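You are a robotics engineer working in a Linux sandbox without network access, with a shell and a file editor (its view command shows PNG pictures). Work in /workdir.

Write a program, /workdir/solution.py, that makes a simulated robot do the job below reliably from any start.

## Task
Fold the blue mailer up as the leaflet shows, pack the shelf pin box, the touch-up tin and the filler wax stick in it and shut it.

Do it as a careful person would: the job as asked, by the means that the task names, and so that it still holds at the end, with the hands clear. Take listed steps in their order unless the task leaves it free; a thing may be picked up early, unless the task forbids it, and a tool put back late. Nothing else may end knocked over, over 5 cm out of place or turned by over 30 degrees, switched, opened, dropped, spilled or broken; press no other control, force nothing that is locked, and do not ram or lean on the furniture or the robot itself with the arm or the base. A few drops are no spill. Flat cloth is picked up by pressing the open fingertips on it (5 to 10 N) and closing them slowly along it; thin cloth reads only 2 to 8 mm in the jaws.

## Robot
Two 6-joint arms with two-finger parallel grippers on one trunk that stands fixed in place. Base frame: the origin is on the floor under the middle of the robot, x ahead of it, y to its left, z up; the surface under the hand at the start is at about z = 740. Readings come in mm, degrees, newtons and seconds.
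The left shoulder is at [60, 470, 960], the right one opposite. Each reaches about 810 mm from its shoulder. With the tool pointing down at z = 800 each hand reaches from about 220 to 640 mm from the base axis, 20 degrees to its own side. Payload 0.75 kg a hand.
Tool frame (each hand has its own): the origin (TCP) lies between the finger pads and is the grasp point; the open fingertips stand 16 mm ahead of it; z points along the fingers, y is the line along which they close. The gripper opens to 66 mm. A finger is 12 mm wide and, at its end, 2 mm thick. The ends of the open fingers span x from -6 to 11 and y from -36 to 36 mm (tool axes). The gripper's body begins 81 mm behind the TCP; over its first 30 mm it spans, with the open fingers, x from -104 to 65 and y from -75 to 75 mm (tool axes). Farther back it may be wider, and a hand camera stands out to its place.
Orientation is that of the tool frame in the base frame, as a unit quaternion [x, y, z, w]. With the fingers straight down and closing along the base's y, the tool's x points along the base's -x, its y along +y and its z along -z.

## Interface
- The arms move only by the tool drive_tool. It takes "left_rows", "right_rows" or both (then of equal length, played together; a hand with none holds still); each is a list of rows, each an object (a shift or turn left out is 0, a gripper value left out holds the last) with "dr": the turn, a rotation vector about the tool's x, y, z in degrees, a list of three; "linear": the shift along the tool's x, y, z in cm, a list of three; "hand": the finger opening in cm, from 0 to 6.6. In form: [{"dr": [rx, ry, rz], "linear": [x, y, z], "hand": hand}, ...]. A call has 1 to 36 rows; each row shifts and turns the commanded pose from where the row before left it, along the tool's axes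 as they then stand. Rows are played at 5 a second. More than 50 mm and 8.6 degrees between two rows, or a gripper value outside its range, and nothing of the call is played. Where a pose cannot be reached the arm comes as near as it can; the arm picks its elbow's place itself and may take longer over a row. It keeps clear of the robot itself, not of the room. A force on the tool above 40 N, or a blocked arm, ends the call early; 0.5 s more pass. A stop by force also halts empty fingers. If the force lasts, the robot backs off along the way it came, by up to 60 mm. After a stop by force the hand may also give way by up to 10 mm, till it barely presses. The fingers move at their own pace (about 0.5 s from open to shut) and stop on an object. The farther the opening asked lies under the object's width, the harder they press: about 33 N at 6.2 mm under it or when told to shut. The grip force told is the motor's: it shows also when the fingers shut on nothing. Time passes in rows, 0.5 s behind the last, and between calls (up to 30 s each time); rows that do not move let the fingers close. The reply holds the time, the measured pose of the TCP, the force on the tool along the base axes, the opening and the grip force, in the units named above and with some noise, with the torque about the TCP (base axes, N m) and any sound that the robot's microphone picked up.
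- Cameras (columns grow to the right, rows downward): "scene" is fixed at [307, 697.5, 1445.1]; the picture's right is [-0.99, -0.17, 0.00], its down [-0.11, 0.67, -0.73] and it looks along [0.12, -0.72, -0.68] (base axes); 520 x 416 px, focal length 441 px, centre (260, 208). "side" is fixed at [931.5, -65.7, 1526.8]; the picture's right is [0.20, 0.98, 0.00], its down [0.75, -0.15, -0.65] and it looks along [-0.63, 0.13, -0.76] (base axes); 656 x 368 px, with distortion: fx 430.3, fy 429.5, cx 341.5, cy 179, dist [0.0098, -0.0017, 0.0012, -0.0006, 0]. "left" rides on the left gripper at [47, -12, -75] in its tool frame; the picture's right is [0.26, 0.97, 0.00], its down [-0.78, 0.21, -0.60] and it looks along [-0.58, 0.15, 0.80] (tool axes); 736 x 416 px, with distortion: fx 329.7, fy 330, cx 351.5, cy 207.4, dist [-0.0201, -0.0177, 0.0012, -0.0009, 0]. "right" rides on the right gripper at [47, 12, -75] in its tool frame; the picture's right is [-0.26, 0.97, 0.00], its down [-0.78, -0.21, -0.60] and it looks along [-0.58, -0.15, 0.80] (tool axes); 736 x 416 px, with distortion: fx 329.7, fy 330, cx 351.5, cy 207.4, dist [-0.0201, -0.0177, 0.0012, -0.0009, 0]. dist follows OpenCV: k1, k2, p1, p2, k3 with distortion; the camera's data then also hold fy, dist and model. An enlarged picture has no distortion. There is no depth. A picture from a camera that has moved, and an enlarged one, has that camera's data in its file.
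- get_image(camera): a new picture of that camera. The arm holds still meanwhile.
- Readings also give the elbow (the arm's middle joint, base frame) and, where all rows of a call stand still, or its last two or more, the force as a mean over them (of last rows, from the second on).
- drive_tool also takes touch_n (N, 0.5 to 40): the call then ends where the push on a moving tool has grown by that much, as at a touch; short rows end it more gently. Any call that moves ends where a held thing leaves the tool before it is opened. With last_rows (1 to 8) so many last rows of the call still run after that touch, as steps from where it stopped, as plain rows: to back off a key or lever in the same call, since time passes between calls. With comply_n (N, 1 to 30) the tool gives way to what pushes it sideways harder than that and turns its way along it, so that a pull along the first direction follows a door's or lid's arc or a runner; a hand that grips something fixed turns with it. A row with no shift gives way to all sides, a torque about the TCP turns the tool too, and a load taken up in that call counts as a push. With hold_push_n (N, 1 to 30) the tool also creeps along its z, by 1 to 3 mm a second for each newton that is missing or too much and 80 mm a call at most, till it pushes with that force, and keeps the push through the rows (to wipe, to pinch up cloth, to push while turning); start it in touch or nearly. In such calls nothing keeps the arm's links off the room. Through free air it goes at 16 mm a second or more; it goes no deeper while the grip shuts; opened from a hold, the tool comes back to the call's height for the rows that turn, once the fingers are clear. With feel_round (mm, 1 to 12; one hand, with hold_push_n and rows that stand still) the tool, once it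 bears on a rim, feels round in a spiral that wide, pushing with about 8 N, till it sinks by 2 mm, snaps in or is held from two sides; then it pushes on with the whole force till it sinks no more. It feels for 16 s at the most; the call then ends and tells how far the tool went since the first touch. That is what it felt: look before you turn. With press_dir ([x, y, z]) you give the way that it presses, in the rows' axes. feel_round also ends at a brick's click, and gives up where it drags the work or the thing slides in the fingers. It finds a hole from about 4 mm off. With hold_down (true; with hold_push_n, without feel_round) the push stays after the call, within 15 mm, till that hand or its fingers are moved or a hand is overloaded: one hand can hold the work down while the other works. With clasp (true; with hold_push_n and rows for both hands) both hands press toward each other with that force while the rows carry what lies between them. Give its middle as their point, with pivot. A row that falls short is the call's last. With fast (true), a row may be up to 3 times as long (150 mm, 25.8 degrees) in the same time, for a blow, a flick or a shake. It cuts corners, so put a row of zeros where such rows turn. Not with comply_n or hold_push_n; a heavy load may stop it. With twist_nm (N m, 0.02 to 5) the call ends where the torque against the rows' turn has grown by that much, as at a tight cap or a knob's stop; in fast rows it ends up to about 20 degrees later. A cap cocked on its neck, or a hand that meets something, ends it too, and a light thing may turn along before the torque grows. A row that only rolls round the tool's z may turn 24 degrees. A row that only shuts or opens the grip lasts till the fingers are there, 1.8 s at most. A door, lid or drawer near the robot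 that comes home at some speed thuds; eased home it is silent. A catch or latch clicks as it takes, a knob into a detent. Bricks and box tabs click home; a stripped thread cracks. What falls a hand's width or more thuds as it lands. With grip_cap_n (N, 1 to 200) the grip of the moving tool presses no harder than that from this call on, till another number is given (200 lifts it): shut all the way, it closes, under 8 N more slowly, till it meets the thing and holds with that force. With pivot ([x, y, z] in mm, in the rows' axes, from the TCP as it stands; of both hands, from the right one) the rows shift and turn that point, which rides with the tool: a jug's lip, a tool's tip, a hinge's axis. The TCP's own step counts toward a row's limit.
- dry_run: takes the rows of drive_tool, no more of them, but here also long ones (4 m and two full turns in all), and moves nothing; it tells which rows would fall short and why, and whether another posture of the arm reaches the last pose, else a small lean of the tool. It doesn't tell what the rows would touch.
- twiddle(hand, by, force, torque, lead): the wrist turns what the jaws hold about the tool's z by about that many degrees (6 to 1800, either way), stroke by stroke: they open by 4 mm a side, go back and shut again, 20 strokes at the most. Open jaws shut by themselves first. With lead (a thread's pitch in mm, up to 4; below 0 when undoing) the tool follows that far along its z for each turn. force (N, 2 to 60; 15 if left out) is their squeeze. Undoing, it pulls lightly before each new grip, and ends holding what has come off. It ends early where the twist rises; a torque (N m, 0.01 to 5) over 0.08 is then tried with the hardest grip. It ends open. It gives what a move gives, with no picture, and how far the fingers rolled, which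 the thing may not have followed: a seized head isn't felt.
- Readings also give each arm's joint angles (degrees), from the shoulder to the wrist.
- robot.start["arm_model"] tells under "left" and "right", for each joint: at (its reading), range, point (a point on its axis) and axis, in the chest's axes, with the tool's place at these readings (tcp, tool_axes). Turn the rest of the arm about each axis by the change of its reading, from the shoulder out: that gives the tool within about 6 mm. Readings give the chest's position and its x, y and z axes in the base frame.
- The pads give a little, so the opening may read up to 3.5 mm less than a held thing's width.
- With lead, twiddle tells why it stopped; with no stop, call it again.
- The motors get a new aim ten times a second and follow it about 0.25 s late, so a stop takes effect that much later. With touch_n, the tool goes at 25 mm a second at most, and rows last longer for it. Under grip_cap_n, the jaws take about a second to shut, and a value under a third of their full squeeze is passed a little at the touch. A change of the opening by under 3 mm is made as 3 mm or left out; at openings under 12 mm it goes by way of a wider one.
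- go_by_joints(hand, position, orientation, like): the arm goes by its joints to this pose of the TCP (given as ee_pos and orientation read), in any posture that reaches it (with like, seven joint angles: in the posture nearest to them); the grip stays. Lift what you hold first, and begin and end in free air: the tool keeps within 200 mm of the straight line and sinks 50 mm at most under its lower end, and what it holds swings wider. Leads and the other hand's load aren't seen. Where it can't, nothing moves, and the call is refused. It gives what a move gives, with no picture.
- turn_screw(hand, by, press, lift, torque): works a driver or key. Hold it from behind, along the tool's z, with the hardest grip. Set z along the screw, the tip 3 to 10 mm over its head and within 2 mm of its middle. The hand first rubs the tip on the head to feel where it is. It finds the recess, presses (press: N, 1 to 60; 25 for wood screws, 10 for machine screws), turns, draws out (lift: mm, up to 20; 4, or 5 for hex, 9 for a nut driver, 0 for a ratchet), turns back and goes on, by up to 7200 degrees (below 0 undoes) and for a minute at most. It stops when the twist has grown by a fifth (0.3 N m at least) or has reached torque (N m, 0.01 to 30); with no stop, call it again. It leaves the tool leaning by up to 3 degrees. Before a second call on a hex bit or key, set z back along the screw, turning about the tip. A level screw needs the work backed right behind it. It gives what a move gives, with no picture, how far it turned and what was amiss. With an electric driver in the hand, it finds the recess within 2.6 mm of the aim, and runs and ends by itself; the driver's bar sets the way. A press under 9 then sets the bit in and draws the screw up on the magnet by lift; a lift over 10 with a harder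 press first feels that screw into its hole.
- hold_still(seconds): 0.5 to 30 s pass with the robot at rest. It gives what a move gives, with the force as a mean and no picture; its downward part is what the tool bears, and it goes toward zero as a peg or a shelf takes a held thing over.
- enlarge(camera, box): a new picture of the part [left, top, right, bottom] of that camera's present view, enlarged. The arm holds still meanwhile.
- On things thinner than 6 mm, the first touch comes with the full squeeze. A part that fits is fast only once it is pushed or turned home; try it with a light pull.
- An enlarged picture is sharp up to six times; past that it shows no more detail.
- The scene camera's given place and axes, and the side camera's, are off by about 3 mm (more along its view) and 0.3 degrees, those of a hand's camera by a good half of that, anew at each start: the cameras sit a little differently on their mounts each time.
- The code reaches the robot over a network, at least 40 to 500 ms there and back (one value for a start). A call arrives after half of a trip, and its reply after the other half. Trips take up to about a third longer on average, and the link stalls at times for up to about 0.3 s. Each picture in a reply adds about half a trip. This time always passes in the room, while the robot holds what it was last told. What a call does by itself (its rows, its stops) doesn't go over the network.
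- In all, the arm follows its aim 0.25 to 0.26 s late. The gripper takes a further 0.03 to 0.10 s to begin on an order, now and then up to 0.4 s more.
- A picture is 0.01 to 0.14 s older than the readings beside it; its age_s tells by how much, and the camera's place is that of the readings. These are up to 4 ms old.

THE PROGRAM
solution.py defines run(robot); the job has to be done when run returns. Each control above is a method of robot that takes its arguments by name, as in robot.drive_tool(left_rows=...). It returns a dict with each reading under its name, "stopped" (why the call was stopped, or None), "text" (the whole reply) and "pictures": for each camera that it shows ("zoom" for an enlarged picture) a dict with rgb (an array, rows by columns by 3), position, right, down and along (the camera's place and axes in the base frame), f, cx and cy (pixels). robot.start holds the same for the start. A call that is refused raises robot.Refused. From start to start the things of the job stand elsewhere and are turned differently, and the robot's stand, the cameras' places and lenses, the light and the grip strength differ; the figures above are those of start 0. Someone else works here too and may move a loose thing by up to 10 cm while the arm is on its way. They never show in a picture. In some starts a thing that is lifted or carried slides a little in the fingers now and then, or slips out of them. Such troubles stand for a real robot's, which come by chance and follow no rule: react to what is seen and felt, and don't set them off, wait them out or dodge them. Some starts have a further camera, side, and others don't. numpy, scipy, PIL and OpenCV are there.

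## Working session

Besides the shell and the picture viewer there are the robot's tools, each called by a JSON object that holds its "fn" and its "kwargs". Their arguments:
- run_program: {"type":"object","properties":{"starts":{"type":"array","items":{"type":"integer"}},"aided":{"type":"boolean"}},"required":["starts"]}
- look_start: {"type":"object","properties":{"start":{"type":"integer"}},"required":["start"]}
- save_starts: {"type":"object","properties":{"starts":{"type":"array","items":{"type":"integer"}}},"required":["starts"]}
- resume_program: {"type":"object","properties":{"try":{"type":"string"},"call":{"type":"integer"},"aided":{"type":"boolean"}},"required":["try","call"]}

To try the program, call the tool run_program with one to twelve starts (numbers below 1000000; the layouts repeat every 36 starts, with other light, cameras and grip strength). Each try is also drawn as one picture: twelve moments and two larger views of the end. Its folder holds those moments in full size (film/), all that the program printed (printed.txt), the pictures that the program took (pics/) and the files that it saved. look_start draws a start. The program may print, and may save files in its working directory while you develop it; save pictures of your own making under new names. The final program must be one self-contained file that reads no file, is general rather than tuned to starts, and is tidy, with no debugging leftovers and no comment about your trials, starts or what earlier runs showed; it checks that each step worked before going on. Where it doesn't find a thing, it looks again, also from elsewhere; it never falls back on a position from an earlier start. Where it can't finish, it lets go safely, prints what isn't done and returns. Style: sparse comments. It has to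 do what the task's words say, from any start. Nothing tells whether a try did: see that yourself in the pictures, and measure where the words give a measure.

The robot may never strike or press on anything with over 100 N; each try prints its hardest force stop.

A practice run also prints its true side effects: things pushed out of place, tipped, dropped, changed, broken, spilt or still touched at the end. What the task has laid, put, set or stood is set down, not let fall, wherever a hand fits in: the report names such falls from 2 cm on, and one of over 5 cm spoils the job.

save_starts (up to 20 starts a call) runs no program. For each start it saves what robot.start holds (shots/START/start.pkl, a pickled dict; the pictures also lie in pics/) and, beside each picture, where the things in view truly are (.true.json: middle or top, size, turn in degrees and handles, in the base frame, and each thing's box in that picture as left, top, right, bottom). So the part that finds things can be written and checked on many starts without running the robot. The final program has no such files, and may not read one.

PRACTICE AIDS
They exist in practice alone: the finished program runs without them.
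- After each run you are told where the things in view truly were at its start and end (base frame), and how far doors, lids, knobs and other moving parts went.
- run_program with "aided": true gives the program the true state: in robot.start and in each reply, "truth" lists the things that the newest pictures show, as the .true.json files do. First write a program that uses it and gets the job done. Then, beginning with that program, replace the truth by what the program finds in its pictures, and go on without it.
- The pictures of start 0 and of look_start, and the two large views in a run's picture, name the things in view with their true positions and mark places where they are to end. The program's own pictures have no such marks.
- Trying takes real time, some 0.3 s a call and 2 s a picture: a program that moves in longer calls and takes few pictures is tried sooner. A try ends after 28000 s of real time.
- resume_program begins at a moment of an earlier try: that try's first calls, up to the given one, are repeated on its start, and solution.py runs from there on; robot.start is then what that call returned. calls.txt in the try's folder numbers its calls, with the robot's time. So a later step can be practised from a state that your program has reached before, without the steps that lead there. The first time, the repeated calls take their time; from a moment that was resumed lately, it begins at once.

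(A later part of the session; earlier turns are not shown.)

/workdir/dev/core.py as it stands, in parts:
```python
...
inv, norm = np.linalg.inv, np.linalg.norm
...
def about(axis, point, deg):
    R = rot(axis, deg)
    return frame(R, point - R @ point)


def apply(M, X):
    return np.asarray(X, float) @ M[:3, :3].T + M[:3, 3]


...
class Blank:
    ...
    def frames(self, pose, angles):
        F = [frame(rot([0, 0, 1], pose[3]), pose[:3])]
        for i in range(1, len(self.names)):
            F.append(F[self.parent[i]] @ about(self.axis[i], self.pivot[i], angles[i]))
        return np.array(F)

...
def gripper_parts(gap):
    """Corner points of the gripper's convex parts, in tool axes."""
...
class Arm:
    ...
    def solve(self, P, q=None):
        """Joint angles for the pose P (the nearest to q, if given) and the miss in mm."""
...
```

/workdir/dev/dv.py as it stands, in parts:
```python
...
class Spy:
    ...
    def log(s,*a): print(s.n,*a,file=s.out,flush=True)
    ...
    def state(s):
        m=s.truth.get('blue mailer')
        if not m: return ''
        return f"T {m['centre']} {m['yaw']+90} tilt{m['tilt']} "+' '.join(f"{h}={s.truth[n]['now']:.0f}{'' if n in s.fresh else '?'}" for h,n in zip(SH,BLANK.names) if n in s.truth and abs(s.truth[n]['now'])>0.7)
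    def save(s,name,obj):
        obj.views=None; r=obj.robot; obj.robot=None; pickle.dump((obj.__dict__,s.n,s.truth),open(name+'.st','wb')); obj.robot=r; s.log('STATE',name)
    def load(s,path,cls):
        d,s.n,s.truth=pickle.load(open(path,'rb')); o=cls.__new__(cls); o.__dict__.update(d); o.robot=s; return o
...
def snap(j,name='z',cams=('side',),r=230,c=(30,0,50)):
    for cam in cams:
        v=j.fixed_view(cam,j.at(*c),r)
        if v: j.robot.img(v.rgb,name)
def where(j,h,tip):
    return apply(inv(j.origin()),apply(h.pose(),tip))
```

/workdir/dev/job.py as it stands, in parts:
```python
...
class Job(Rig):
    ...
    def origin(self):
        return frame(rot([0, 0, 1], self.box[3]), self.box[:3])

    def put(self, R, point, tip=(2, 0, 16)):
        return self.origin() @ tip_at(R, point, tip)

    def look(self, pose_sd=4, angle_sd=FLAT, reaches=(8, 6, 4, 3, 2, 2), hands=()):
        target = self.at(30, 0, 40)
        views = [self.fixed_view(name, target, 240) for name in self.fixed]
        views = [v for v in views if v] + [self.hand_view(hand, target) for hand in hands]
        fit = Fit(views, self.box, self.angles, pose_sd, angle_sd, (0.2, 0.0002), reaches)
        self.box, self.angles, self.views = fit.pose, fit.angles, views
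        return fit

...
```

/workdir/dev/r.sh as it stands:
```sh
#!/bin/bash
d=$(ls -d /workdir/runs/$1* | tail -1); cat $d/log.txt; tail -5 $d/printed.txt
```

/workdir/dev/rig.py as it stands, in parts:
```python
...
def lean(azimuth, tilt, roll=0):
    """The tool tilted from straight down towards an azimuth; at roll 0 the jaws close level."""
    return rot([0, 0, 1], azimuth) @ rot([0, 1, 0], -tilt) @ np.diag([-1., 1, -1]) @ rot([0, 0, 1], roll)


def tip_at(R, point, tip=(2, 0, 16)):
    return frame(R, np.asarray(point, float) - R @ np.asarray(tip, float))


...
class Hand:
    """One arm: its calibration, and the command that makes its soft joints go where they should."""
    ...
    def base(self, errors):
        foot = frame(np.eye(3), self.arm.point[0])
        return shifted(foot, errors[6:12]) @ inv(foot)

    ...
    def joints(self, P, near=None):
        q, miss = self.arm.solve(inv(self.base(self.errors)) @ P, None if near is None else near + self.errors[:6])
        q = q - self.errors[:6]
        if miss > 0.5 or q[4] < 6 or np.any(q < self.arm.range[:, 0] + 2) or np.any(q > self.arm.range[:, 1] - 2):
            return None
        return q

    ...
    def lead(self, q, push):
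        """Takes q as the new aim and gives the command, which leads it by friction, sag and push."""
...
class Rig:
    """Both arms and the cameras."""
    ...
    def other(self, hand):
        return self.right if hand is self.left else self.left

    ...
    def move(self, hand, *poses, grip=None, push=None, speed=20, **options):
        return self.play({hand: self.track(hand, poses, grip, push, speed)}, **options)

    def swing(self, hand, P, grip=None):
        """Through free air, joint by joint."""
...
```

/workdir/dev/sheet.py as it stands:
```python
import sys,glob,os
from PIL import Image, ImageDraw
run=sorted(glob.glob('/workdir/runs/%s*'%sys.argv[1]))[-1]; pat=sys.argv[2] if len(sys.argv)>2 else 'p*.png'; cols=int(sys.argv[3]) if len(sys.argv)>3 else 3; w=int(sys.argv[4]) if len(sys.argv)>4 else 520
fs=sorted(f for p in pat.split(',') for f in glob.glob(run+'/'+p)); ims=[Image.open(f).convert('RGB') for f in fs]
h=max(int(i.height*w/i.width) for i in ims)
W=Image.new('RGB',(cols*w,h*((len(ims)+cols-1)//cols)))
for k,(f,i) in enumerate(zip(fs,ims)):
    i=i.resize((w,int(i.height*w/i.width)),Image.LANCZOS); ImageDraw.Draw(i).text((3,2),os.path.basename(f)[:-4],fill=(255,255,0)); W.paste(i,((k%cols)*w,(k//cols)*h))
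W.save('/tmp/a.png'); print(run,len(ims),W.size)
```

```bash
cd /workdir; dev/r.sh 011
```

```text
61 [351.6   7.3 740.   -3.4] 0.9530892448512586 [2.5 2.4 0.  0.3] T [351.0, 5.0, 742.0] -3.0 tilt0 
65 hold [-9.6 36.   2.8] [ 3.3  1.1 22.5] T [351.0, 5.0, 741.0] -3.0 tilt0 
68 --- 45 8 [351.7   7.7 740.   -3.5] 0.9472759226713533 [2.6 2.5 0.  0.4] T [351.0, 5.0, 741.0] -3.0 tilt0 
70 push tip [110.8 104.2  -0.7] F [17.6 -5.3 -3.6] T [350.0, 5.0, 741.0] -3.0 tilt0 
71 7 tip [109.7 104.7   4. ] F [17.1 -5.9 -6.5] T [350.0, 6.0, 741.0] -3.0 tilt0 back=4 lbe=3
72 14 tip [108.3 105.4   9.5] F [16.6 -5.8 -6.7] T [350.0, 6.0, 741.0] -3.0 tilt0 back=8 lbe=8
73 21 tip [106.3 106.4  14.8] F [17.1 -5.7 -6.8] T [349.0, 6.0, 741.0] -2.0 tilt0 back=13 lbe=12
74 off tip [115.9 130.3  56.9] F [ 6.3 -3.1 -4.6] T [349.0, 6.0, 741.0] -2.0 tilt0 
76 --- 25 5 [349.9   8.8 740.   -2.3] 0.9438596491228071 [2.6 2.6 0.  0.4] T [349.0, 6.0, 741.0] -2.0 tilt0 
78 push tip [111.6 104.2  -1.1] F [13.3 -4.8 -0.9] T [349.0, 6.0, 741.0] -2.0 tilt0 
79 7 tip [103.5 102.4   1.9] F [ 6.7 -4.  -4.6] T [349.0, 6.0, 741.0] -2.0 tilt0 
80 14 tip [100.5 102.1   6.1] F [ 7.8 -5.2 -5. ] T [349.0, 6.0, 741.0] -2.0 tilt0 
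81 21 tip [ 98.6 102.6  12.9] F [ 7.9 -4.8 -4.9] T [349.0, 6.0, 741.0] -2.0 tilt0 
82 off tip [115.7 129.9  57.2] F [ 7.5 -4.2 -3.8] T [349.0, 6.0, 741.0] -2.0 tilt0 
84 --- 25 8 [350.    8.8 740.   -2.3] 0.9472759226713533 [2.6 2.6 0.  0.4] T [349.0, 6.0, 741.0] -2.0 tilt0 
86 push tip [111.5 104.8  -1.3] F [14.4 -4.8 -2.3] T [349.0, 6.0, 741.0] -2.0 tilt0 
87 7 tip [100.7 101.1   1.8] F [ 7.6 -2.6 -3.2] T [349.0, 6.0, 741.0] -2.0 tilt0 
88 14 tip [ 95.  101.1   3.2] F [ 7.1 -4.4 -3.7] T [349.0, 6.0, 741.0] -2.0 tilt0 
89 21 tip [ 93.6 101.2  10.1] F [ 8.1 -5.2 -4.1] T [349.0, 6.0, 741.0] -2.0 tilt0 
90 off tip [116.4 130.6  57. ] F [ 6.8 -4.7 -4.9] T [349.0, 6.0, 741.0] -2.0 tilt0 
92 --- 45 12 [350.    8.8 740.   -2.4] 0.9507908611599297 [2.6 2.5 0.  0.4] T [349.0, 6.0, 741.0] -2.0 tilt0 
94 push tip [109.7 104.   -0.7] F [20.9 -4.3 -3.4] T [348.0, 7.0, 741.0] -2.0 tilt0 
95 7 tip [108.  105.3   3.3] F [18.7 -4.1 -5.5] T [347.0, 7.0, 741.0] -1.0 tilt0 back=4 lbe=1
96 14 tip [106.8 105.9   8.1] F [20.1 -4.2 -7. ] T [347.0, 7.0, 741.0] -1.0 tilt0 back=7 lbe=6
97 21 tip [104.5 106.9  14.4] F [20.2 -4.5 -7.2] T [347.0, 8.0, 741.0] -1.0 tilt0 back=13 lbe=11
98 off tip [115.8 129.5  58.1] F [ 6.3 -3.3 -4.1] T [346.0, 8.0, 741.0] 0.0 tilt0 
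```

```bash
cd /workdir; cat > solution.py <<'E'
import sys; sys.path.insert(0,'/workdir/dev')
from dv import *
from job import *
def run(robot):
    spy=Spy(robot); j=spy.load('/workdir/runs/009_start2/drag.st',Job)
    j.box=vec(351,5,740,-3)
    f=j.look()
    L,Rr=j.left,j.right; P=j.put
    H=lean(90,25); j.swing(Rr,P(H,[0,20,90],(8,0,16)))
    j.move(Rr,P(H,[0,20,12],(8,0,16))); j.move(Rr,P(H,[0,20,3],(8,0,16)),speed=4)
    j.move(Rr,P(H,[0,20,2],(8,0,16)),push=[0,0,-20],speed=4)
    snap(j,r=300)
    def st(): return ' '.join(f"{spy.truth[n]['now']:.0f}" for n in ('left outer','left top','left inner'))
    first=True
    for side,up in ((0,6),(0,20),(0,35),(0,55),(25,6),(45,6),(45,25)):
        R=lean(-90,up,90)
        k=1 if (R@[0,1,0])[1]>0 else -1
        R=rot([0,1,0],side)@R if side==0 else rot([1,0,0],-up)@rot([0,1,0],side)@lean(-90,0,90)
        x=8 if (R@[1,0,0])[2]<-0.01 else (-4 if (R@[1,0,0])[2]>0.01 else 2)
        tip=(x,33*k,16)
        j.swing(L,P(R,[0,228,50],tip))
        for push in (2,4,7):
            j.move(L,P(R,[0,226,12],tip),P(R,[0,226,0],tip),P(R,[0,226,0],tip),push=[[0,0,0],[0,0,0],[0,0,-4]],speed=6); a=where(j,L,tip)
            j.move(L,P(R,[0,221,0],tip),push=[0,-push,-2],speed=2); b=where(j,L,tip); F=L.force
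            j.move(L,P(R,[0,220,14],tip),push=[0,-push,1],speed=4)
            spy.log((side,up),x,push,'down',a,'push',b,'F',F[1],'lift',where(j,L,tip),'F',L.force[1],st(),spy.truth['blue mailer']['centre'][:2])
            j.move(L,P(R,[0,230,20],tip),speed=10)
E
```

```text
(no output)
```

{"fn": "resume_program", "kwargs": {"try": "009_start2", "call": 59, "aided": true}}

```text
start 2: the program crashed; ended at 188 s after 20 calls; force stops 0; side effects: sp box is still touched; picture: runs/012_start2/film.png
truly, at the start (base frame, mm): blue mailer middle [355.0, 51.0, 741.0], turned -98.0 degrees; shelf pin box middle [428.0, 408.0, 749.0], turned -58.0 degrees; blue mailer inside top [359.0, 51.0, 743.0], turned -98.0 degrees; touch-up tin middle [602.0, 251.0, 749.0], turned -122.0 degrees; filler wax stick middle [445.0, -258.0, 748.0], turned -22.0 degrees; blue mailer right outer wall middle [338.0, -71.0, 741.0], turned to -0.0 degrees (shut 90.0, open 0.0); blue mailer right wall top middle [333.0, -105.0, 741.0], turned to 0.0 degrees (shut 90.0, open 0.0); blue mailer right back ear middle [421.0, -73.0, 741.0], turned to 0.0 degrees (shut 90.0, open 0.0); blue mailer right front ear middle [257.0, -50.0, 741.0], turned to -0.0 degrees (shut 90.0, open 0.0); blue mailer right inner wall middle [328.0, -138.0, 741.0], turned to 0.0 degrees (shut 90.0, open 0.0); blue mailer left inner wall middle [381.0, 241.0, 741.0], turned to 0.0 degrees (shut 90.0, open 0.0); blue mailer back wall middle [439.0, 40.0, 741.0], turned to -0.0 degrees (shut 90.0, open 0.0); blue mailer left wall top middle [376.0, 208.0, 741.0], turned to 0.0 degrees (shut 90.0, open 0.0); blue mailer front wall middle [271.0, 63.0, 741.0], turned to 0.0 degrees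 (shut 90.0, open 0.0); blue mailer right lid wing middle [506.0, -75.0, 741.0], turned to 0.0 degrees (shut 90.0, open 0.0); blue mailer left outer wall middle [372.0, 174.0, 741.0], turned to -0.0 degrees (shut 90.0, open 0.0)
truly, at the end (base frame, mm): blue mailer middle [351.0, 5.0, 741.0], turned -94.0 degrees; shelf pin box middle [428.0, 408.0, 749.0], turned -58.0 degrees; blue mailer inside top [355.0, 4.0, 743.0], turned -94.0 degrees; touch-up tin middle [602.0, 251.0, 749.0], turned -122.0 degrees; filler wax stick middle [445.0, -258.0, 748.0], turned -22.0 degrees; blue mailer left inner wall middle [363.0, 195.0, 742.0], turned to 0.7 degrees (shut 90.0, open 0.0); blue mailer left wall top middle [361.0, 162.0, 742.0], turned to 0.5 degrees (shut 90.0, open 0.0); blue mailer left outer wall middle [359.0, 128.0, 741.0], turned to -0.0 degrees (shut 90.0, open 0.0); blue mailer front wall middle [267.0, 10.0, 742.0], turned to 0.0 degrees (shut 90.0, open 0.0); blue mailer back wall middle [435.0, -1.0, 741.0], turned to 0.0 degrees (shut 90.0, open 0.0); blue mailer left front ear middle [275.0, 124.0, 742.0], turned to 0.0 degrees (shut 90.0, open 0.0); blue mailer left back ear middle [441.0, 113.0, 742.0], turned to 0.0 degrees (shut 90.0, open 0.0); blue mailer right outer wall middle [343.0, -119.0, 742.0], turned to 0.0 degrees (shut 90.0, open 0.0); blue mailer right front ear middle [260.0, -103.0, 742.0], turned to 0.0 degrees (shut 90.0, open 0.0); blue mailer right back ear middle [426.0, -114.0, 742.0], turned to 0.0 degrees (shut 90.0, open 0.0); blue mailer lid middle [518.0, -6.0, 741.0], turned to -0.0 degrees (shut 90.0, open 0.0)
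truly, parts that move: blue mailer right outer wall turns from 90 (shut) to 0 (open) degrees: -0 at the start, -0 to -0 on the way, 0 at the end; blue mailer right wall top turns from 90 (shut) to 0 (open) degrees: 0 at the start, 0 to 0 on the way, 0 at the end; blue mailer right back ear turns from 90 (shut) to 0 (open) degrees: 0 at the start, 0 to 0 on the way, 0 at the end; blue mailer right front ear turns from 90 (shut) to 0 (open) degrees: -0 at the start, -0 to -0 on the way, 0 at the end; blue mailer right inner wall turns from 90 (shut) to 0 (open) degrees: 0 at the start, 0 to 0 on the way, 0 at the end; blue mailer left inner wall turns from 90 (shut) to 0 (open) degrees: 0 at the start, 0 to 4.2 on the way, 0.7 at the end; blue mailer back wall turns from 90 (shut) to 0 (open) degrees: -0 at the start, -0 to -0 on the way, 0 at the end; blue mailer left wall top turns from 90 (shut) to 0 (open) degrees: 0 at the start, 0 to 4.4 on the way, 0.5 at the end
Traceback (most recent call last):
  File "solution.py", line 21, in run
    j.swing(L,P(R,[0,228,50],tip))
    ~~~~~~~^^^^^^^^^^^^^^^^^^^^^^^
  File "/workdir/dev/rig.py", line 181, in swing
    raise Stuck('the %s hand does not reach' % hand.name)
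rig.Stuck: the left hand does not reach
```

```bash
cd /workdir; dev/r.sh 012
```

```text
70 (0, 6) 2 2 down [ -2.5 226.9  -1.4] push [ -2.7 221.   -0.6] F 8.5 lift [ -1.5 220.2  13.2] F 3.1 4 2 2 [351.0, 5.0]
74 (0, 6) 2 4 down [ -2.5 226.9  -1.4] push [ -2.7 221.   -0.4] F 9.3 lift [ -2.3 219.8  12.6] F 5.2 4 4 3 [351.0, 5.0]
78 (0, 6) 2 7 down [ -0.7 225.5  -1.3] push [ -2.7 220.4  -0.8] F 12.5 lift [ -2.6 219.3  12.5] F 7.3 3 4 4 [351.0, 5.0]
    j.swing(L,P(R,[0,228,50],tip))
    ~~~~~~~^^^^^^^^^^^^^^^^^^^^^^^
  File "/workdir/dev/rig.py", line 181, in swing
    raise Stuck('the %s hand does not reach' % hand.name)
rig.Stuck: the left hand does not reach
```

```bash
cd /workdir; cat > dev/off.py <<'E'
import sys; sys.path.insert(0,'/workdir/dev')
import pickle
from job import *
np.set_printoptions(precision=1,suppress=True,linewidth=200)
def offline(path='/workdir/runs/009_start2/drag.st',box=None):
    d,n,t=pickle.load(open(path,'rb')); o=Job.__new__(Job); o.__dict__.update(d)
    if box is not None: o.box=np.array(box,float)
    return o
E
python3 - <<'E'
import sys; sys.path.insert(0,'/workdir/dev')
from off import *
j=offline(box=[351,7,740,-3]); L=j.left
print(L.arm.range.T, L.arm.zero)
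for up in (6,20,35,55):
  for roll in (90,-90):
    P=j.put(lean(-90,up,roll),[0,228,50],(2,33*np.sign(-roll),16)); print(up,roll,(lean(-90,up,roll)@[0,1,0]),L.arm.solve(P))
E
```

```text
[[-175. -104.    2. -175. -105. -175.]
 [ 175.   70.  178.  175.  126.  175.]] [26.3  3.  97.5 -0.  80.2 26.2]
6 90 [ 0.  -1.   0.1] (array([  39.3,   22.5,  110.9,    7. ,   43.2, -148.8]), np.float64(0.00035333126239172914))
6 -90 [ 0.   1.  -0.1] (array([ 38.9,  23. , 110. ,   7.1,  43.7,  30.9]), np.float64(0.0005539406375792347))
20 90 [ 0.  -0.9  0.3] (array([  32.4,   19.2,  117.9,   30. ,   36.6, -173.9]), np.float64(0.00013893387065164441))
20 -90 [ 0.   0.9 -0.3] (array([ 32.1,  19.7, 117. ,  29.8,  37.1,   6.1]), np.float64(0.00014319188402404966))
35 90 [ 0.  -0.8  0.6] (array([ 24.4,  19. , 123.7,  58.3,  38.9, 153.9]), np.float64(0.00021587043675571434))
35 -90 [ 0.   0.8 -0.6] (array([ 24.1,  19.5, 122.8,  57.7,  39.3, -25.6]), np.float64(5.648649176706113e-05))
55 90 [ 0.  -0.6  0.8] (array([ 14.1,  24.9, 127.6,  81.3,  54.4, 123.7]), np.float64(0.0010588050972036905))
55 -90 [ 0.   0.6 -0.8] (array([ 14. ,  25.3, 126.7,  80.7,  54.6, -55.6]), np.float64(0.00044971005277608805))
```

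```bash
cd /workdir; sed -i 's/lean(-90,up,90)/lean(-90,up,-90)/; s/lean(-90,0,90)/lean(-90,0,-90)/; s/((0,6),(0,20)/((0,20)/; s/for push in (2,4,7)/for push in (0,2,5)/; s/(25,6),(45,6),(45,25)/(25,6),(-25,6),(45,6),(25,25)/' solution.py
```

```text
(no output)
```

{"fn": "resume_program", "kwargs": {"try": "009_start2", "call": 59, "aided": true}}

```text
start 2: the program ran to its end; ended at 304 s after 98 calls; force stops 0; side effects: sp box is still touched; picture: runs/013_start2/film.png
truly, at the start (base frame, mm): blue mailer middle [355.0, 51.0, 741.0], turned -98.0 degrees; shelf pin box middle [428.0, 408.0, 749.0], turned -58.0 degrees; blue mailer inside top [359.0, 51.0, 743.0], turned -98.0 degrees; touch-up tin middle [602.0, 251.0, 749.0], turned -122.0 degrees; filler wax stick middle [445.0, -258.0, 748.0], turned -22.0 degrees; blue mailer right outer wall middle [338.0, -71.0, 741.0], turned to -0.0 degrees (shut 90.0, open 0.0); blue mailer right wall top middle [333.0, -105.0, 741.0], turned to 0.0 degrees (shut 90.0, open 0.0); blue mailer right back ear middle [421.0, -73.0, 741.0], turned to 0.0 degrees (shut 90.0, open 0.0); blue mailer right front ear middle [257.0, -50.0, 741.0], turned to -0.0 degrees (shut 90.0, open 0.0); blue mailer right inner wall middle [328.0, -138.0, 741.0], turned to 0.0 degrees (shut 90.0, open 0.0); blue mailer left inner wall middle [381.0, 241.0, 741.0], turned to 0.0 degrees (shut 90.0, open 0.0); blue mailer back wall middle [439.0, 40.0, 741.0], turned to -0.0 degrees (shut 90.0, open 0.0); blue mailer left wall top middle [376.0, 208.0, 741.0], turned to 0.0 degrees (shut 90.0, open 0.0); blue mailer front wall middle [271.0, 63.0, 741.0], turned to 0.0 degrees (shut 90.0, open 0.0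); blue mailer right lid wing middle [506.0, -75.0, 741.0], turned to 0.0 degrees (shut 90.0, open 0.0); blue mailer left outer wall middle [372.0, 174.0, 741.0], turned to -0.0 degrees (shut 90.0, open 0.0)
truly, at the end (base frame, mm): blue mailer middle [351.0, 5.0, 741.0], turned -94.0 degrees; shelf pin box middle [428.0, 408.0, 749.0], turned -58.0 degrees; blue mailer inside top [355.0, 5.0, 743.0], turned -94.0 degrees; touch-up tin middle [602.0, 251.0, 749.0], turned -122.0 degrees; filler wax stick middle [445.0, -258.0, 748.0], turned -22.0 degrees; blue mailer left inner wall middle [363.0, 196.0, 742.0], turned to 0.8 degrees (shut 90.0, open 0.0); blue mailer left wall top middle [361.0, 163.0, 742.0], turned to 0.6 degrees (shut 90.0, open 0.0); blue mailer front wall middle [267.0, 10.0, 742.0], turned to 0.0 degrees (shut 90.0, open 0.0); blue mailer back wall middle [435.0, 0.0, 741.0], turned to 0.0 degrees (shut 90.0, open 0.0); blue mailer left outer wall middle [358.0, 129.0, 741.0], turned to -0.0 degrees (shut 90.0, open 0.0); blue mailer left front ear middle [275.0, 124.0, 742.0], turned to 0.0 degrees (shut 90.0, open 0.0); blue mailer left back ear middle [441.0, 113.0, 742.0], turned to 0.0 degrees (shut 90.0, open 0.0); blue mailer right outer wall middle [343.0, -119.0, 741.0], turned to 0.0 degrees (shut 90.0, open 0.0); blue mailer right front ear middle [261.0, -103.0, 742.0], turned to 0.0 degrees (shut 90.0, open 0.0); blue mailer right back ear middle [426.0, -114.0, 742.0], turned to 0.0 degrees (shut 90.0, open 0.0); blue mailer lid middle [518.0, -6.0, 741.0], turned to -0.0 degrees (shut 90.0, open 0.0)
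truly, parts that move: blue mailer right outer wall turns from 90 (shut) to 0 (open) degrees: -0 at the start, -0 to -0 on the way, 0 at the end; blue mailer right wall top turns from 90 (shut) to 0 (open) degrees: 0 at the start, 0 to 0 on the way, 0 at the end; blue mailer right back ear turns from 90 (shut) to 0 (open) degrees: 0 at the start, 0 to 0 on the way, 0 at the end; blue mailer right front ear turns from 90 (shut) to 0 (open) degrees: -0 at the start, -0 to -0 on the way, 0 at the end; blue mailer right inner wall turns from 90 (shut) to 0 (open) degrees: 0 at the start, 0 to 0 on the way, 0 at the end; blue mailer left inner wall turns from 90 (shut) to 0 (open) degrees: 0 at the start, 0 to 4.4 on the way, 0.8 at the end; blue mailer back wall turns from 90 (shut) to 0 (open) degrees: -0 at the start, -0 to -0 on the way, 0 at the end; blue mailer left wall top turns from 90 (shut) to 0 (open) degrees: 0 at the start, 0 to 4.7 on the way, 0.6 at the end
```

```bash
cd /workdir; dev/r.sh 013
```

```text
70 (0, 20) 2 0 down [ -1.7 227.4  -0.9] push [ -0.2 224.9  -0.7] F 9.0 lift [ -0.3 220.1  14.6] F 0.3 0 -0 -0 [351.0, 5.0]
74 (0, 20) 2 2 down [ -1.7 226.3  -0.9] push [ -1.9 221.8  -0.2] F 4.9 lift [ -0.1 218.4  15.4] F 1.1 0 1 1 [351.0, 5.0]
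78 (0, 20) 2 5 down [ -0.4 225.9  -0.7] push [ -1.7 220.5  -0.9] F 8.3 lift [ -1.5 219.1  13.7] F 5.4 4 4 4 [351.0, 5.0]
83 (0, 35) 2 0 down [ -1.2 226.5  -0.3] push [ -0.6 225.5  -0.2] F 9.4 lift [ -0.4 220.6  13.9] F 0.2 0 1 1 [351.0, 5.0]
87 (0, 35) 2 2 down [ -0.  227.4  -0.3] push [ -0.1 221.6  -0.5] F 5.1 lift [ -0.  220.2  14. ] F 2.1 4 3 2 [351.0, 5.0]
91 (0, 35) 2 5 down [ -0.6 227.4  -0.3] push [ -1.6 221.    0. ] F 8.1 lift [ -1.3 217.6  15.2] F 2.9 6 3 3 [351.0, 5.0]
96 (0, 55) 2 0 down [ -1.1 226.7   0. ] push [ -1.1 226.7  -0.2] F 13.6 lift [ -0.7 221.1  13.4] F -1.0 0 1 1 [351.0, 5.0]
100 (0, 55) 2 2 down [ -0.6 227.1   0.2] push [  0.1 224.7   0.1] F 10.4 lift [ -1.4 219.   15.1] F -2.2 0 1 1 [351.0, 5.0]
104 (0, 55) 2 5 down [ -0.9 226.8   0. ] push [  0.1 225.7   0.2] F 8.7 lift [ -2.  217.2  15.6] F -1.6 6 3 2 [351.0, 5.0]
109 (25, 6) -4 0 down [  0.8 225.8  -0.4] push [ -1.5 222.6  -0.6] F 3.7 lift [ -1.4 220.9  14.4] F 0.9 0 1 1 [351.0, 5.0]
113 (25, 6) -4 2 down [  0.2 225.9  -1. ] push [ -1.8 221.3   0.6] F 7.0 lift [ -2.5 220.3  13.4] F 2.7 5 2 2 [351.0, 5.0]
117 (25, 6) -4 5 down [ -1.  226.8  -0.9] push [ -1.3 220.9   1. ] F 10.6 lift [ -1.1 219.8  13.5] F 4.4 3 5 4 [351.0, 5.0]
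122 (-25, 6) 8 0 down [ -1.  227.7  -0.9] push [ -1.2 225.4  -0.9] F 7.0 lift [ -1.  220.4  13.8] F 1.3 0 0 1 [351.0, 5.0]
126 (-25, 6) 8 2 down [ -1.2 226.1  -0.8] push [ -1.5 221.2  -0.4] F 5.9 lift [ -1.4 220.   13. ] F 3.8 4 3 2 [351.0, 5.0]
130 (-25, 6) 8 5 down [ -1.2 226.3  -0.8] push [ -1.9 220.9  -0.8] F 7.1 lift [ -1.9 219.6  12.7] F 6.6 3 4 4 [351.0, 5.0]
135 (45, 6) -4 0 down [ -0.3 227.6  -1.3] push [ -0.6 222.5  -0.3] F 4.4 lift [ -3.8 221.5  12.8] F -2.8 0 -0 0 [351.0, 5.0]
139 (45, 6) -4 2 down [ -0.3 225.9  -0.6] push [ -1.7 220.2   0.7] F 5.7 lift [ -2.7 217.6  14.3] F -5.2 0 -0 0 [351.0, 5.0]
143 (45, 6) -4 5 down [  0.2 226.4  -1.8] push [ -1.6 221.    0.4] F 10.8 lift [ -3.3 219.5  13.4] F 1.1 3 4 3 [351.0, 5.0]
148 (25, 25) -4 0 down [  1.  225.5  -1.1] push [ -0.4 222.5  -0.7] F 2.9 lift [ -2.5 221.1  13.3] F 0.6 0 1 1 [351.0, 5.0]
152 (25, 25) -4 2 down [  3.3 225.9   0.1] push [  0.1 220.8  -0.7] F 5.0 lift [ -0.5 219.7  14.2] F 0.0 5 3 2 [351.0, 5.0]
156 (25, 25) -4 5 down [ -1.3 226.9  -1.3] push [ -1.7 220.4   0. ] F 8.2 lift [ -1.6 219.4  13.5] F 3.8 3 4 4 [351.0, 5.0]
```

```bash
cd /workdir
cat >> dev/off.py <<'E'
from matplotlib_free import inside_poly
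E
sed -i '$d' dev/off.py; cat >> dev/off.py <<'E'
def _samples():
    out=[]
    for o,eq in zip(BLANK.outline,BLANK.sides):
        lo,hi=o.min(0),o.max(0); g=np.stack(np.meshgrid(np.arange(lo[0],hi[0],3),np.arange(lo[1],hi[1],3)),-1).reshape(-1,2)
        g=g[(g@eq[:,:2].T+eq[:,2]).max(1)<=0]
        e=np.vstack([np.linspace(o[k-1],o[k],int(norm(o[k]-o[k-1])/2)+2) for k in range(len(o))]); g=np.vstack([g,e])
        out.append(np.vstack([np.c_[g,np.zeros(len(g))],np.c_[g,np.full(len(g),3.)]]))
    return out
SAMP=_samples(); PN=['f+','f-','rail','body','block','cam']
def A(**kw):
    a=FLAT.copy(); sh=[''.join(w[0] for w in n.split()) if ' ' in n else n for n in BLANK.names]
    for k,v in kw.items():
        for i,n in enumerate(sh):
            if n==k or (n[1:]==k and n[0] in 'lr' and n!='lid'): a[i]=v
    return a
def clear(P,gap,angles,lim=6,x=345,other=None):
    """P: tool pose in blank axes"""
    F=BLANK.frames(vec(0,0,0,0),angles); res=[]
    for pn,X in zip(PN,gripper_parts(gap)):
        W=apply(P,X); eq=ConvexHull(W).equations
        if W[:,2].min()<lim: res.append((pn,'table',W[:,2].min()))
        for n,M,S in zip(BLANK.names,F,SAMP):
            d=(apply(M,S)@eq[:,:3].T+eq[:,3]).max(1).min()
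            if d<lim: res.append((pn,n,d))
        D=np.vstack([np.linspace(a,b,8) for a in W for b in W])
        d=np.maximum(D[:,0]+x-172,D[:,2]-93).min()
        if d<lim+6: res.append((pn,'bench',d))
        if other is not None:
            for qn,Y in zip(PN,gripper_parts(other[1])):
                V=apply(other[0],Y); e2=ConvexHull(V).equations; D2=np.vstack([np.linspace(a,b,8) for a in V for b in V])
                d=min((D@e2[:,:3].T+e2[:,3]).max(1).min(),(D2@eq[:,:3].T+eq[:,3]).max(1).min())
                if d<lim+14: res.append((pn,'other '+qn,d))
    return '; '.join(f'{a}/{b} {d:.0f}' for a,b,d in res)
E
python3 - <<'E'
import sys; sys.path.insert(0,'/workdir/dev')
from off import *
j=offline(box=[345,0,740,0]); L=j.left
H=tip_at(lean(70,30),[-5,-20,3],(8,0,16))
for th,tilt,a,v,ear in ((0,55,38,143,0),(0,57,38,105,25),(15,60,38,98,22),(30,62,38,88,18),(45,65,38,82,12),(60,65,36,80,8),(75,65,35,80,3),(90,65,35,80,0)):
    R=lean(-90,tilt,-90+th); t=np.radians(th)
    P=tip_at(R,[54+a*np.cos(t)+1.5*np.sin(t),v,1.5+a*np.sin(t)-0*np.cos(t)],(2,33,16))
    print(th,(R@[0,1,0]),L.joints(j.origin()@P),clear(P,66,A(back=th,lbe=ear),other=(H,66)),'| H',clear(H,66,A(back=th)))
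P0=tip_at(lean(-90,65,0),[54,80,36.5],(2,0,16))
for th in (90,105,120):
    P=about([0,-1,0],vec(54,0,1.5),th-90)@P0; print(th,L.joints(j.origin()@P),clear(P,3,A(back=th)))
E
```

```text
0 [ 0.   0.6 -0.8] [ 23.8  42.4 103.1  87.3  48.8 -45.8] f+/table -0; f+/left back ear 2 | H f+/table 3; f+/floor 0; f-/table 3; f-/floor 1
0 [ 0.   0.5 -0.8] [ 27.8  44.8  99.   90.8  48.  -44.7] f+/table -0; f+/left back ear 2 | H f+/table 3; f+/floor 0; f-/table 3; f-/floor 1
15 [ 0.3  0.5 -0.8] [ 28.3  43.8 101.3  95.1  49.9 -63.2] f+/back 4; f+/left back ear -1 | H f+/table 3; f+/floor 0; f-/table 3; f-/floor 1
30 [ 0.5  0.4 -0.8] [ 29.5  42.8 103.5  98.9  50.8 -81. ] f+/back -1; f+/left back ear -4 | H f+/table 3; f+/floor 0; f-/table 3; f-/floor 1
45 [ 0.7  0.3 -0.6] [  30.1   42.5  106.4  103.7   53.3 -100.7] f+/back -2; f+/left back ear -4 | H f+/table 3; f+/floor 0; f-/table 3; f-/floor 1
60 [ 0.9  0.2 -0.5] [  31.1   41.5  109.5  106.2   53.3 -118.4] f+/back -3; f+/left back ear -3; f+/left wing 5 | H f+/table 3; f+/floor 0; f-/table 3; f-/floor 1
75 [ 1.   0.1 -0.2] [  31.7   41.2  112.3  108.5   53.7 -136.4] f+/back -1; f+/left back ear -1; f+/left wing 3 | H f+/table 3; f+/floor 0; f-/table 3; f-/floor 1
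90 [1. 0. 0.] [  32.1   41.4  114.5  110.6   54.3 -154.4] f+/back -1; f+/left back ear -0; f+/left wing 4 | H f+/table 3; f+/floor 0; f-/table 3; f-/floor 1; f-/back 4; f-/lid 2; rail/lid -9; rail/right wing -1
90 [  29.6   43.6  108.   105.3   54.2 -149. ] f+/back -1; f+/left back ear -0; f+/left wing 4; f-/back -1; f-/left back ear -0; f-/left wing 4
105 None f+/back -1; f+/left back ear -0; f+/left wing 4; f-/back -1; f-/left back ear -0; f-/left wing 4; cam/left inner 4
120 [ 35.   42.6 119.7 133.1  55.9 162. ] f+/back -1; f+/left back ear -0; f+/left wing 4; f-/back -1; f-/left back ear -0; f-/left wing 4; cam/table 1; cam/left inner -1
```

```bash
cd /workdir; python3 - <<'E'
import sys; sys.path.insert(0,'/workdir/dev')
from off import *
for box in ([345,0,740,0],[345,0,740,15],[345,0,740,30],[380,-30,740,15],[345,-60,740,0],[400,0,740,0]):
  j=offline(box=box); L=j.left
  for tilt in (55,62):
    P0=tip_at(lean(-90,tilt,0),[54,78,32],(2,0,16)); out=[]
    for th in (90,122):
        P=about([0,-1,0],vec(54,0,1.5),th-90)@P0; out.append(L.arm.solve(j.origin()@P)[0][3:])
    print(box,tilt,*out, clear(P,3,A(back=th),lim=4) if box[3]==0 and box[:2]==[345,0] else '')
E
```

```text
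[345, 0, 740, 0] 55 [  95.    43.8 -138.9] [142.2  44.4 156.3] f+/back -1; f+/left back ear -0; f+/left wing 2; f-/back -1; f-/left back ear -0; f-/left wing 2; rail/left wing -6; block/left wing -8
[345, 0, 740, 0] 62 [ 102.5   50.9 -147.5] [136.2  53.2 157.7] f+/back -1; f+/left back ear -0; f+/left wing 3; f-/back -1; f-/left back ear -0; f-/left wing 3; rail/left wing 1; block/left wing -0; cam/table 1; cam/left inner 0
[345, 0, 740, 15] 55 [ 126.1   37.7 -156.2] [175.1  46.6 144. ] 
[345, 0, 740, 15] 62 [ 131.9   47.7 -163.8] [166.8  56.3 147.2] 
[345, 0, 740, 30] 55 [ 163.    37.4 -173.7] [-152.2   48.7  135.4] 
[345, 0, 740, 30] 62 [ 164.8   49.8 -176.3] [-161.9   58.5  141.8] 
[380, -30, 740, 15] 55 [ 118.6   34.  -146.6] [172.6  39.6 145.7] 
[380, -30, 740, 15] 62 [ 127.1   43.  -156.2] [164.3  49.1 149.9] 
[345, -60, 740, 0] 55 [  94.7   39.5 -131.2] [146.8  37.6 158.6] 
[345, -60, 740, 0] 62 [ 104.4   46.1 -141.7] [141.2  46.8 160.6] 
[400, 0, 740, 0] 55 [  84.6   46.1 -128.5] [130.5  40.9 165.4] 
[400, 0, 740, 0] 62 [  93.    51.8 -137.4] [126.2  49.7 166.2] 
```

```bash
cd /workdir; cat > solution.py <<'E'
import sys; sys.path.insert(0,'/workdir/dev')
from dv import *
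from job import *
def run(robot):
    spy=Spy(robot); j=spy.load('/workdir/runs/009_start2/drag.st',Job)
    j.box=vec(351.6,7.3,740,-3.4)
    L,Rr=j.left,j.right; P=j.put
    snap(j,r=300)
    H=lean(80,40); c=(8,0,16); j.swing(Rr,P(H,[-15,-25,90],c))
    j.move(Rr,P(H,[-15,-25,12],c)); j.move(Rr,P(H,[-15,-25,3],c),P(H,[-15,-25,2],c),push=[[0,0,0],[0,0,-18]],speed=4)
    tip=(8,33,16)
    def sh(t): spy.log(t,'tip',where(j,L,tip),'F',L.force,spy.state())
    def ori(tilt,up): return rot([0,1,0],up)@lean(-90,tilt)
    def lid(th,b,v=95):
        t,l=np.radians([th,th+min(0.65*th,16)]); return [54+61*np.cos(t)+b*np.cos(l),v,61*np.sin(t)+b*np.sin(l)]
    R=ori(45,20)
    j.swing(L,P(R,[215,100,70],tip))
    j.move(L,P(R,[214,95,12],tip),P(R,[214,95,0],tip),P(R,[214,95,0],tip),push=[[0,0,0],[0,0,0],[0,0,-3]],speed=6); sh('down')
    j.move(L,P(R,[209,95,0],tip),push=[-4,0,-1],speed=2); sh('push'); snap(j,r=300)
    spy.save('edge',j)
    for th,b,p,tilt,up in ((4,95,4,45,20),(9,94,4,46,20),(15,91,3,48,20),(22,87,2,50,20),(32,83,0,52,20),(45,80,0,55,15),(60,80,0,55,5),(75,80,0,55,0)):
        j.move(L,P(ori(tilt,up),lid(th,b),tip),push=[-p,0,1],speed=5); sh(th)
        if th in (22,75): snap(j,r=300)
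    j.move(L,P(ori(55,10),lid(40,80),tip),speed=10); sh('back')
    spy.save('half',j)
    H2=lean(90,50)
    j.move(Rr,P(H,[-15,-25,20],c),P(H2,[-10,-110,20],c),speed=12); j.move(Rr,P(H2,[-10,-110,3],c),P(H2,[-10,-110,2],c),push=[[0,0,0],[0,0,-18]],speed=4)
    for th in (60,80,100,112,120):
        j.move(L,P(ori(55,0),lid(th,78,88),tip),speed=8); sh(th)
    snap(j,r=300)
    j.move(L,*[P(ori(55,0),lid(th,78,88),tip) for th in (100,85,70)],speed=10); sh('off')
    snap(j,r=300); spy.save('over',j)
E
```

```text
(no output)
```

{"fn": "resume_program", "kwargs": {"try": "009_start2", "call": 59, "aided": true}}

```text
start 2: the program crashed; ended at 168 s after 5 calls; force stops 0; side effects: sp box is still touched; picture: runs/014_start2/film.png
truly, at the start (base frame, mm): blue mailer middle [355.0, 51.0, 741.0], turned -98.0 degrees; shelf pin box middle [428.0, 408.0, 749.0], turned -58.0 degrees; blue mailer inside top [359.0, 51.0, 743.0], turned -98.0 degrees; touch-up tin middle [602.0, 251.0, 749.0], turned -122.0 degrees; filler wax stick middle [445.0, -258.0, 748.0], turned -22.0 degrees; blue mailer right outer wall middle [338.0, -71.0, 741.0], turned to -0.0 degrees (shut 90.0, open 0.0); blue mailer right wall top middle [333.0, -105.0, 741.0], turned to 0.0 degrees (shut 90.0, open 0.0); blue mailer right back ear middle [421.0, -73.0, 741.0], turned to 0.0 degrees (shut 90.0, open 0.0); blue mailer right front ear middle [257.0, -50.0, 741.0], turned to -0.0 degrees (shut 90.0, open 0.0); blue mailer right inner wall middle [328.0, -138.0, 741.0], turned to 0.0 degrees (shut 90.0, open 0.0); blue mailer left inner wall middle [381.0, 241.0, 741.0], turned to 0.0 degrees (shut 90.0, open 0.0); blue mailer back wall middle [439.0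, 40.0, 741.0], turned to -0.0 degrees (shut 90.0, open 0.0); blue mailer left wall top middle [376.0, 208.0, 741.0], turned to 0.0 degrees (shut 90.0, open 0.0); blue mailer front wall middle [271.0, 63.0, 741.0], turned to 0.0 degrees (shut 90.0, open 0.0); blue mailer right lid wing middle [506.0, -75.0, 741.0], turned to 0.0 degrees (shut 90.0, open 0.0); blue mailer left outer wall middle [372.0, 174.0, 741.0], turned to -0.0 degrees (shut 90.0, open 0.0)
truly, at the end (base frame, mm): blue mailer middle [351.0, 5.0, 741.0], turned -93.0 degrees; shelf pin box middle [428.0, 408.0, 749.0], turned -58.0 degrees; blue mailer inside top [355.0, 5.0, 743.0], turned -93.0 degrees; touch-up tin middle [602.0, 251.0, 749.0], turned -122.0 degrees; filler wax stick middle [445.0, -258.0, 748.0], turned -22.0 degrees; blue mailer front wall middle [267.0, 10.0, 742.0], turned to 0.0 degrees (shut 90.0, open 0.0); blue mailer right outer wall middle [343.0, -119.0, 742.0], turned to 0.0 degrees (shut 90.0, open 0.0); blue mailer left lid wing middle [525.0, 99.0, 742.0], turned to 0.0 degrees (shut 90.0, open 0.0); blue mailer back wall middle [435.0, 0.0, 742.0], turned to 0.0 degrees (shut 90.0, open 0.0); blue mailer right front ear middle [261.0, -103.0, 742.0], turned to 0.0 degrees (shut 90.0, open 0.0); blue mailer right wall top middle [341.0, -152.0, 742.0], turned to 0.0 degrees (shut 90.0, open 0.0); blue mailer right back ear middle [427.0, -113.0, 742.0], turned to 0.0 degrees (shut 90.0, open 0.0); blue mailer left back ear middle [441.0, 114.0, 742.0], turned to 0.0 degrees (shut 90.0, open 0.0); blue mailer lid middle [518.0, -5.0, 742.0], turned to -0.0 degrees (shut 90.0, open 0.0); blue mailer left outer wall middle [358.0, 129.0, 742.0], turned to 0.0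 degrees (shut 90.0, open 0.0); blue mailer tuck flap middle [597.0, -10.0, 742.0], turned to 0.0 degrees (shut 90.0, open 0.0)
truly, parts that move: blue mailer right outer wall turns from 90 (shut) to 0 (open) degrees: -0 at the start, -0 to -0 on the way, 0 at the end; blue mailer right wall top turns from 90 (shut) to 0 (open) degrees: 0 at the start, 0 to 0 on the way, 0 at the end; blue mailer right back ear turns from 90 (shut) to 0 (open) degrees: 0 at the start, 0 to 0 on the way, 0 at the end; blue mailer right front ear turns from 90 (shut) to 0 (open) degrees: -0 at the start, -0 to -0 on the way, 0 at the end; blue mailer right inner wall turns from 90 (shut) to 0 (open) degrees: 0 at the start, 0 to 0 on the way, 0 at the end; blue mailer left inner wall turns from 90 (shut) to 0 (open) degrees: 0 at the start, 0 to 0 on the way, 0 at the end; blue mailer back wall turns from 90 (shut) to 0 (open) degrees: -0 at the start, -0 to -0 on the way, 0 at the end; blue mailer left wall top turns from 90 (shut) to 0 (open) degrees: 0 at the start, 0 to 0 on the way, 0 at the end
Traceback (most recent call last):
  File "solution.py", line 18, in run
    j.move(L,P(R,[214,95,12],tip),P(R,[214,95,0],tip),P(R,[214,95,0],tip),push=[[0,0,0],[0,0,0],[0,0,-3]],speed=6); sh('down')
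    ~~~~~~^^^^^^^^^^^^^^^^^^^^^^^^^^^^^^^^^^^^^^^^^^^^^^^^^^^^^^^^^^^^^^^^^^^^^^^^^^^^^^^^^^^^^^^^^^^^^^^^^^^^^^^^
  File "/workdir/dev/rig.py", line 175, in move
    return self.play({hand: self.track(hand, poses, grip, push, speed)}, **options)
                            ~~~~~~~~~~^^^^^^^^^^^^^^^^^^^^^^^^^^^^^^^^
  File "/workdir/dev/rig.py", line 169, in track
    raise Stuck('the %s hand does not reach' % hand.name)
rig.Stuck: the left hand does not reach
```

```bash
cd /workdir; dev/r.sh 014; python3 dev/sheet.py 014 'p*.png' 3 500
```

```text
    return self.play({hand: self.track(hand, poses, grip, push, speed)}, **options)
                            ~~~~~~~~~~^^^^^^^^^^^^^^^^^^^^^^^^^^^^^^^^
  File "/workdir/dev/rig.py", line 169, in track
    raise Stuck('the %s hand does not reach' % hand.name)
rig.Stuck: the left hand does not reach
/workdir/runs/014_start2 1 (1500, 284)
```

View /tmp/a.png

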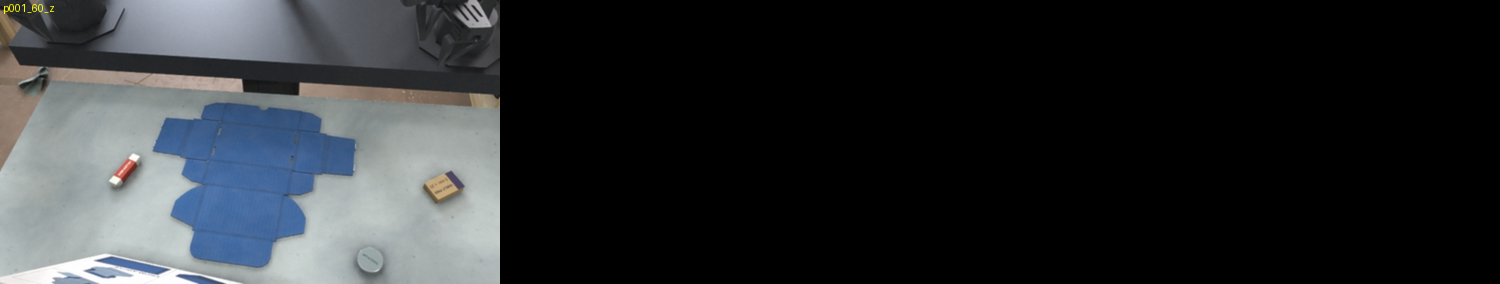

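```bash
cd /workdir; cat > dev/fake.py <<'E'
"""kinematic dry run of solution.py: python3 dev/fake.py"""
import sys,os,runpy,traceback; sys.path.insert(0,'/workdir/dev'); os.makedirs('/tmp/fk',exist_ok=True); os.chdir('/tmp/fk')
import rig,job,dv
from rig import *
class R:
    start={}; Refused=Exception
ext={}
def play(self,tracks,**o):
    for h,steps in tracks.items():
        for q,p,g in steps:
            e=ext.setdefault(h.name,[q.copy(),q.copy(),0]); e[0]=np.minimum(e[0],q); e[1]=np.maximum(e[1],q); e[2]=max(e[2],abs(q-h.aim).max())
            h.command=h.lead(q,p); h.q=q; h.grip=h.gap=g
    return {'stopped':None,'text':''}
rig.Rig.play=play; rig.Rig.fixed_view=lambda *a:None; rig.Rig.call=lambda *a,**k:{'stopped':None,'text':''}
class F: share=1; sd=np.zeros(30); matched=expected=np.ones(17)*20
job.Job.look=lambda *a,**k:F
dv.Spy.log=lambda *a:None; dv.Spy.save=lambda *a:None; dv.shot=lambda *a,**k:None; dv.FAKE.append(1)
oj=rig.Hand.joints
def joints(s,P,near=None):
    q=oj(s,P,near)
    if q is None: s.bad=(s.arm.solve(inv(s.base(s.errors))@P,near),P[:3,3])
    return q
rig.Hand.joints=joints
try: runpy.run_path('/workdir/solution.py')['run'](R())
except Exception as e:
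    tb=traceback.extract_tb(e.__traceback__); print('FAIL',repr(e))
    for f in tb[1:]:
        if 'rig.py' not in f.filename: print('  ',os.path.basename(f.filename),f.lineno,f.line[:130])
    t=e.__traceback__
    while t.tb_next: t=t.tb_next
    h=t.tb_frame.f_locals.get('hand')
    if h is not None and hasattr(h,'bad'): print(h.bad)
for k,e in ext.items(): print(k,e[0].round(),e[1].round(),'step',round(e[2],1))
E
echo "FAKE=[]" >> dev/dv.py; python3 dev/fake.py
```

```text
FAIL Stuck('the left hand does not reach')
   solution.py 18 j.move(L,P(R,[214,95,12],tip),P(R,[214,95,0],tip),P(R,[214,95,0],tip),push=[[0,0,0],[0,0,0],[0,0,-3]],speed=6); sh('down')
((array([ 23.3,  68.3,  33.7,  49.1,  81. , -71.6]), np.float64(8.198038681790626e-05)), array([546.8,  99.5, 814. ]))
right [  24.  -13.  108.   15.   13. -121.] [ 52.  38. 112. 105.  71. -51.] step 10.7
left [ 22.  -8.  35.  12.  78. -70.] [ 23.  66. 104.  50.  83. -50.] step 6.7
```

```bash
cd /workdir; sed -i 's/R=ori(45,20)/R=ori(45,10)/; s/((4,95,4,45,20),(9,94,4,46,20),(15,91,3,48,20)/((4,95,4,45,11),(9,94,4,46,14),(15,91,3,48,18)/' solution.py; python3 dev/fake.py
```

```text
right [  24.  -13.  108.   15.   13. -155.] [ 52.  38. 124. 116.  71. -51.] step 10.7
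left [  22.   -9.   51.   12.   42. -137.] [ 39.  65. 129.  98.  77. -51.] step 6.0
```

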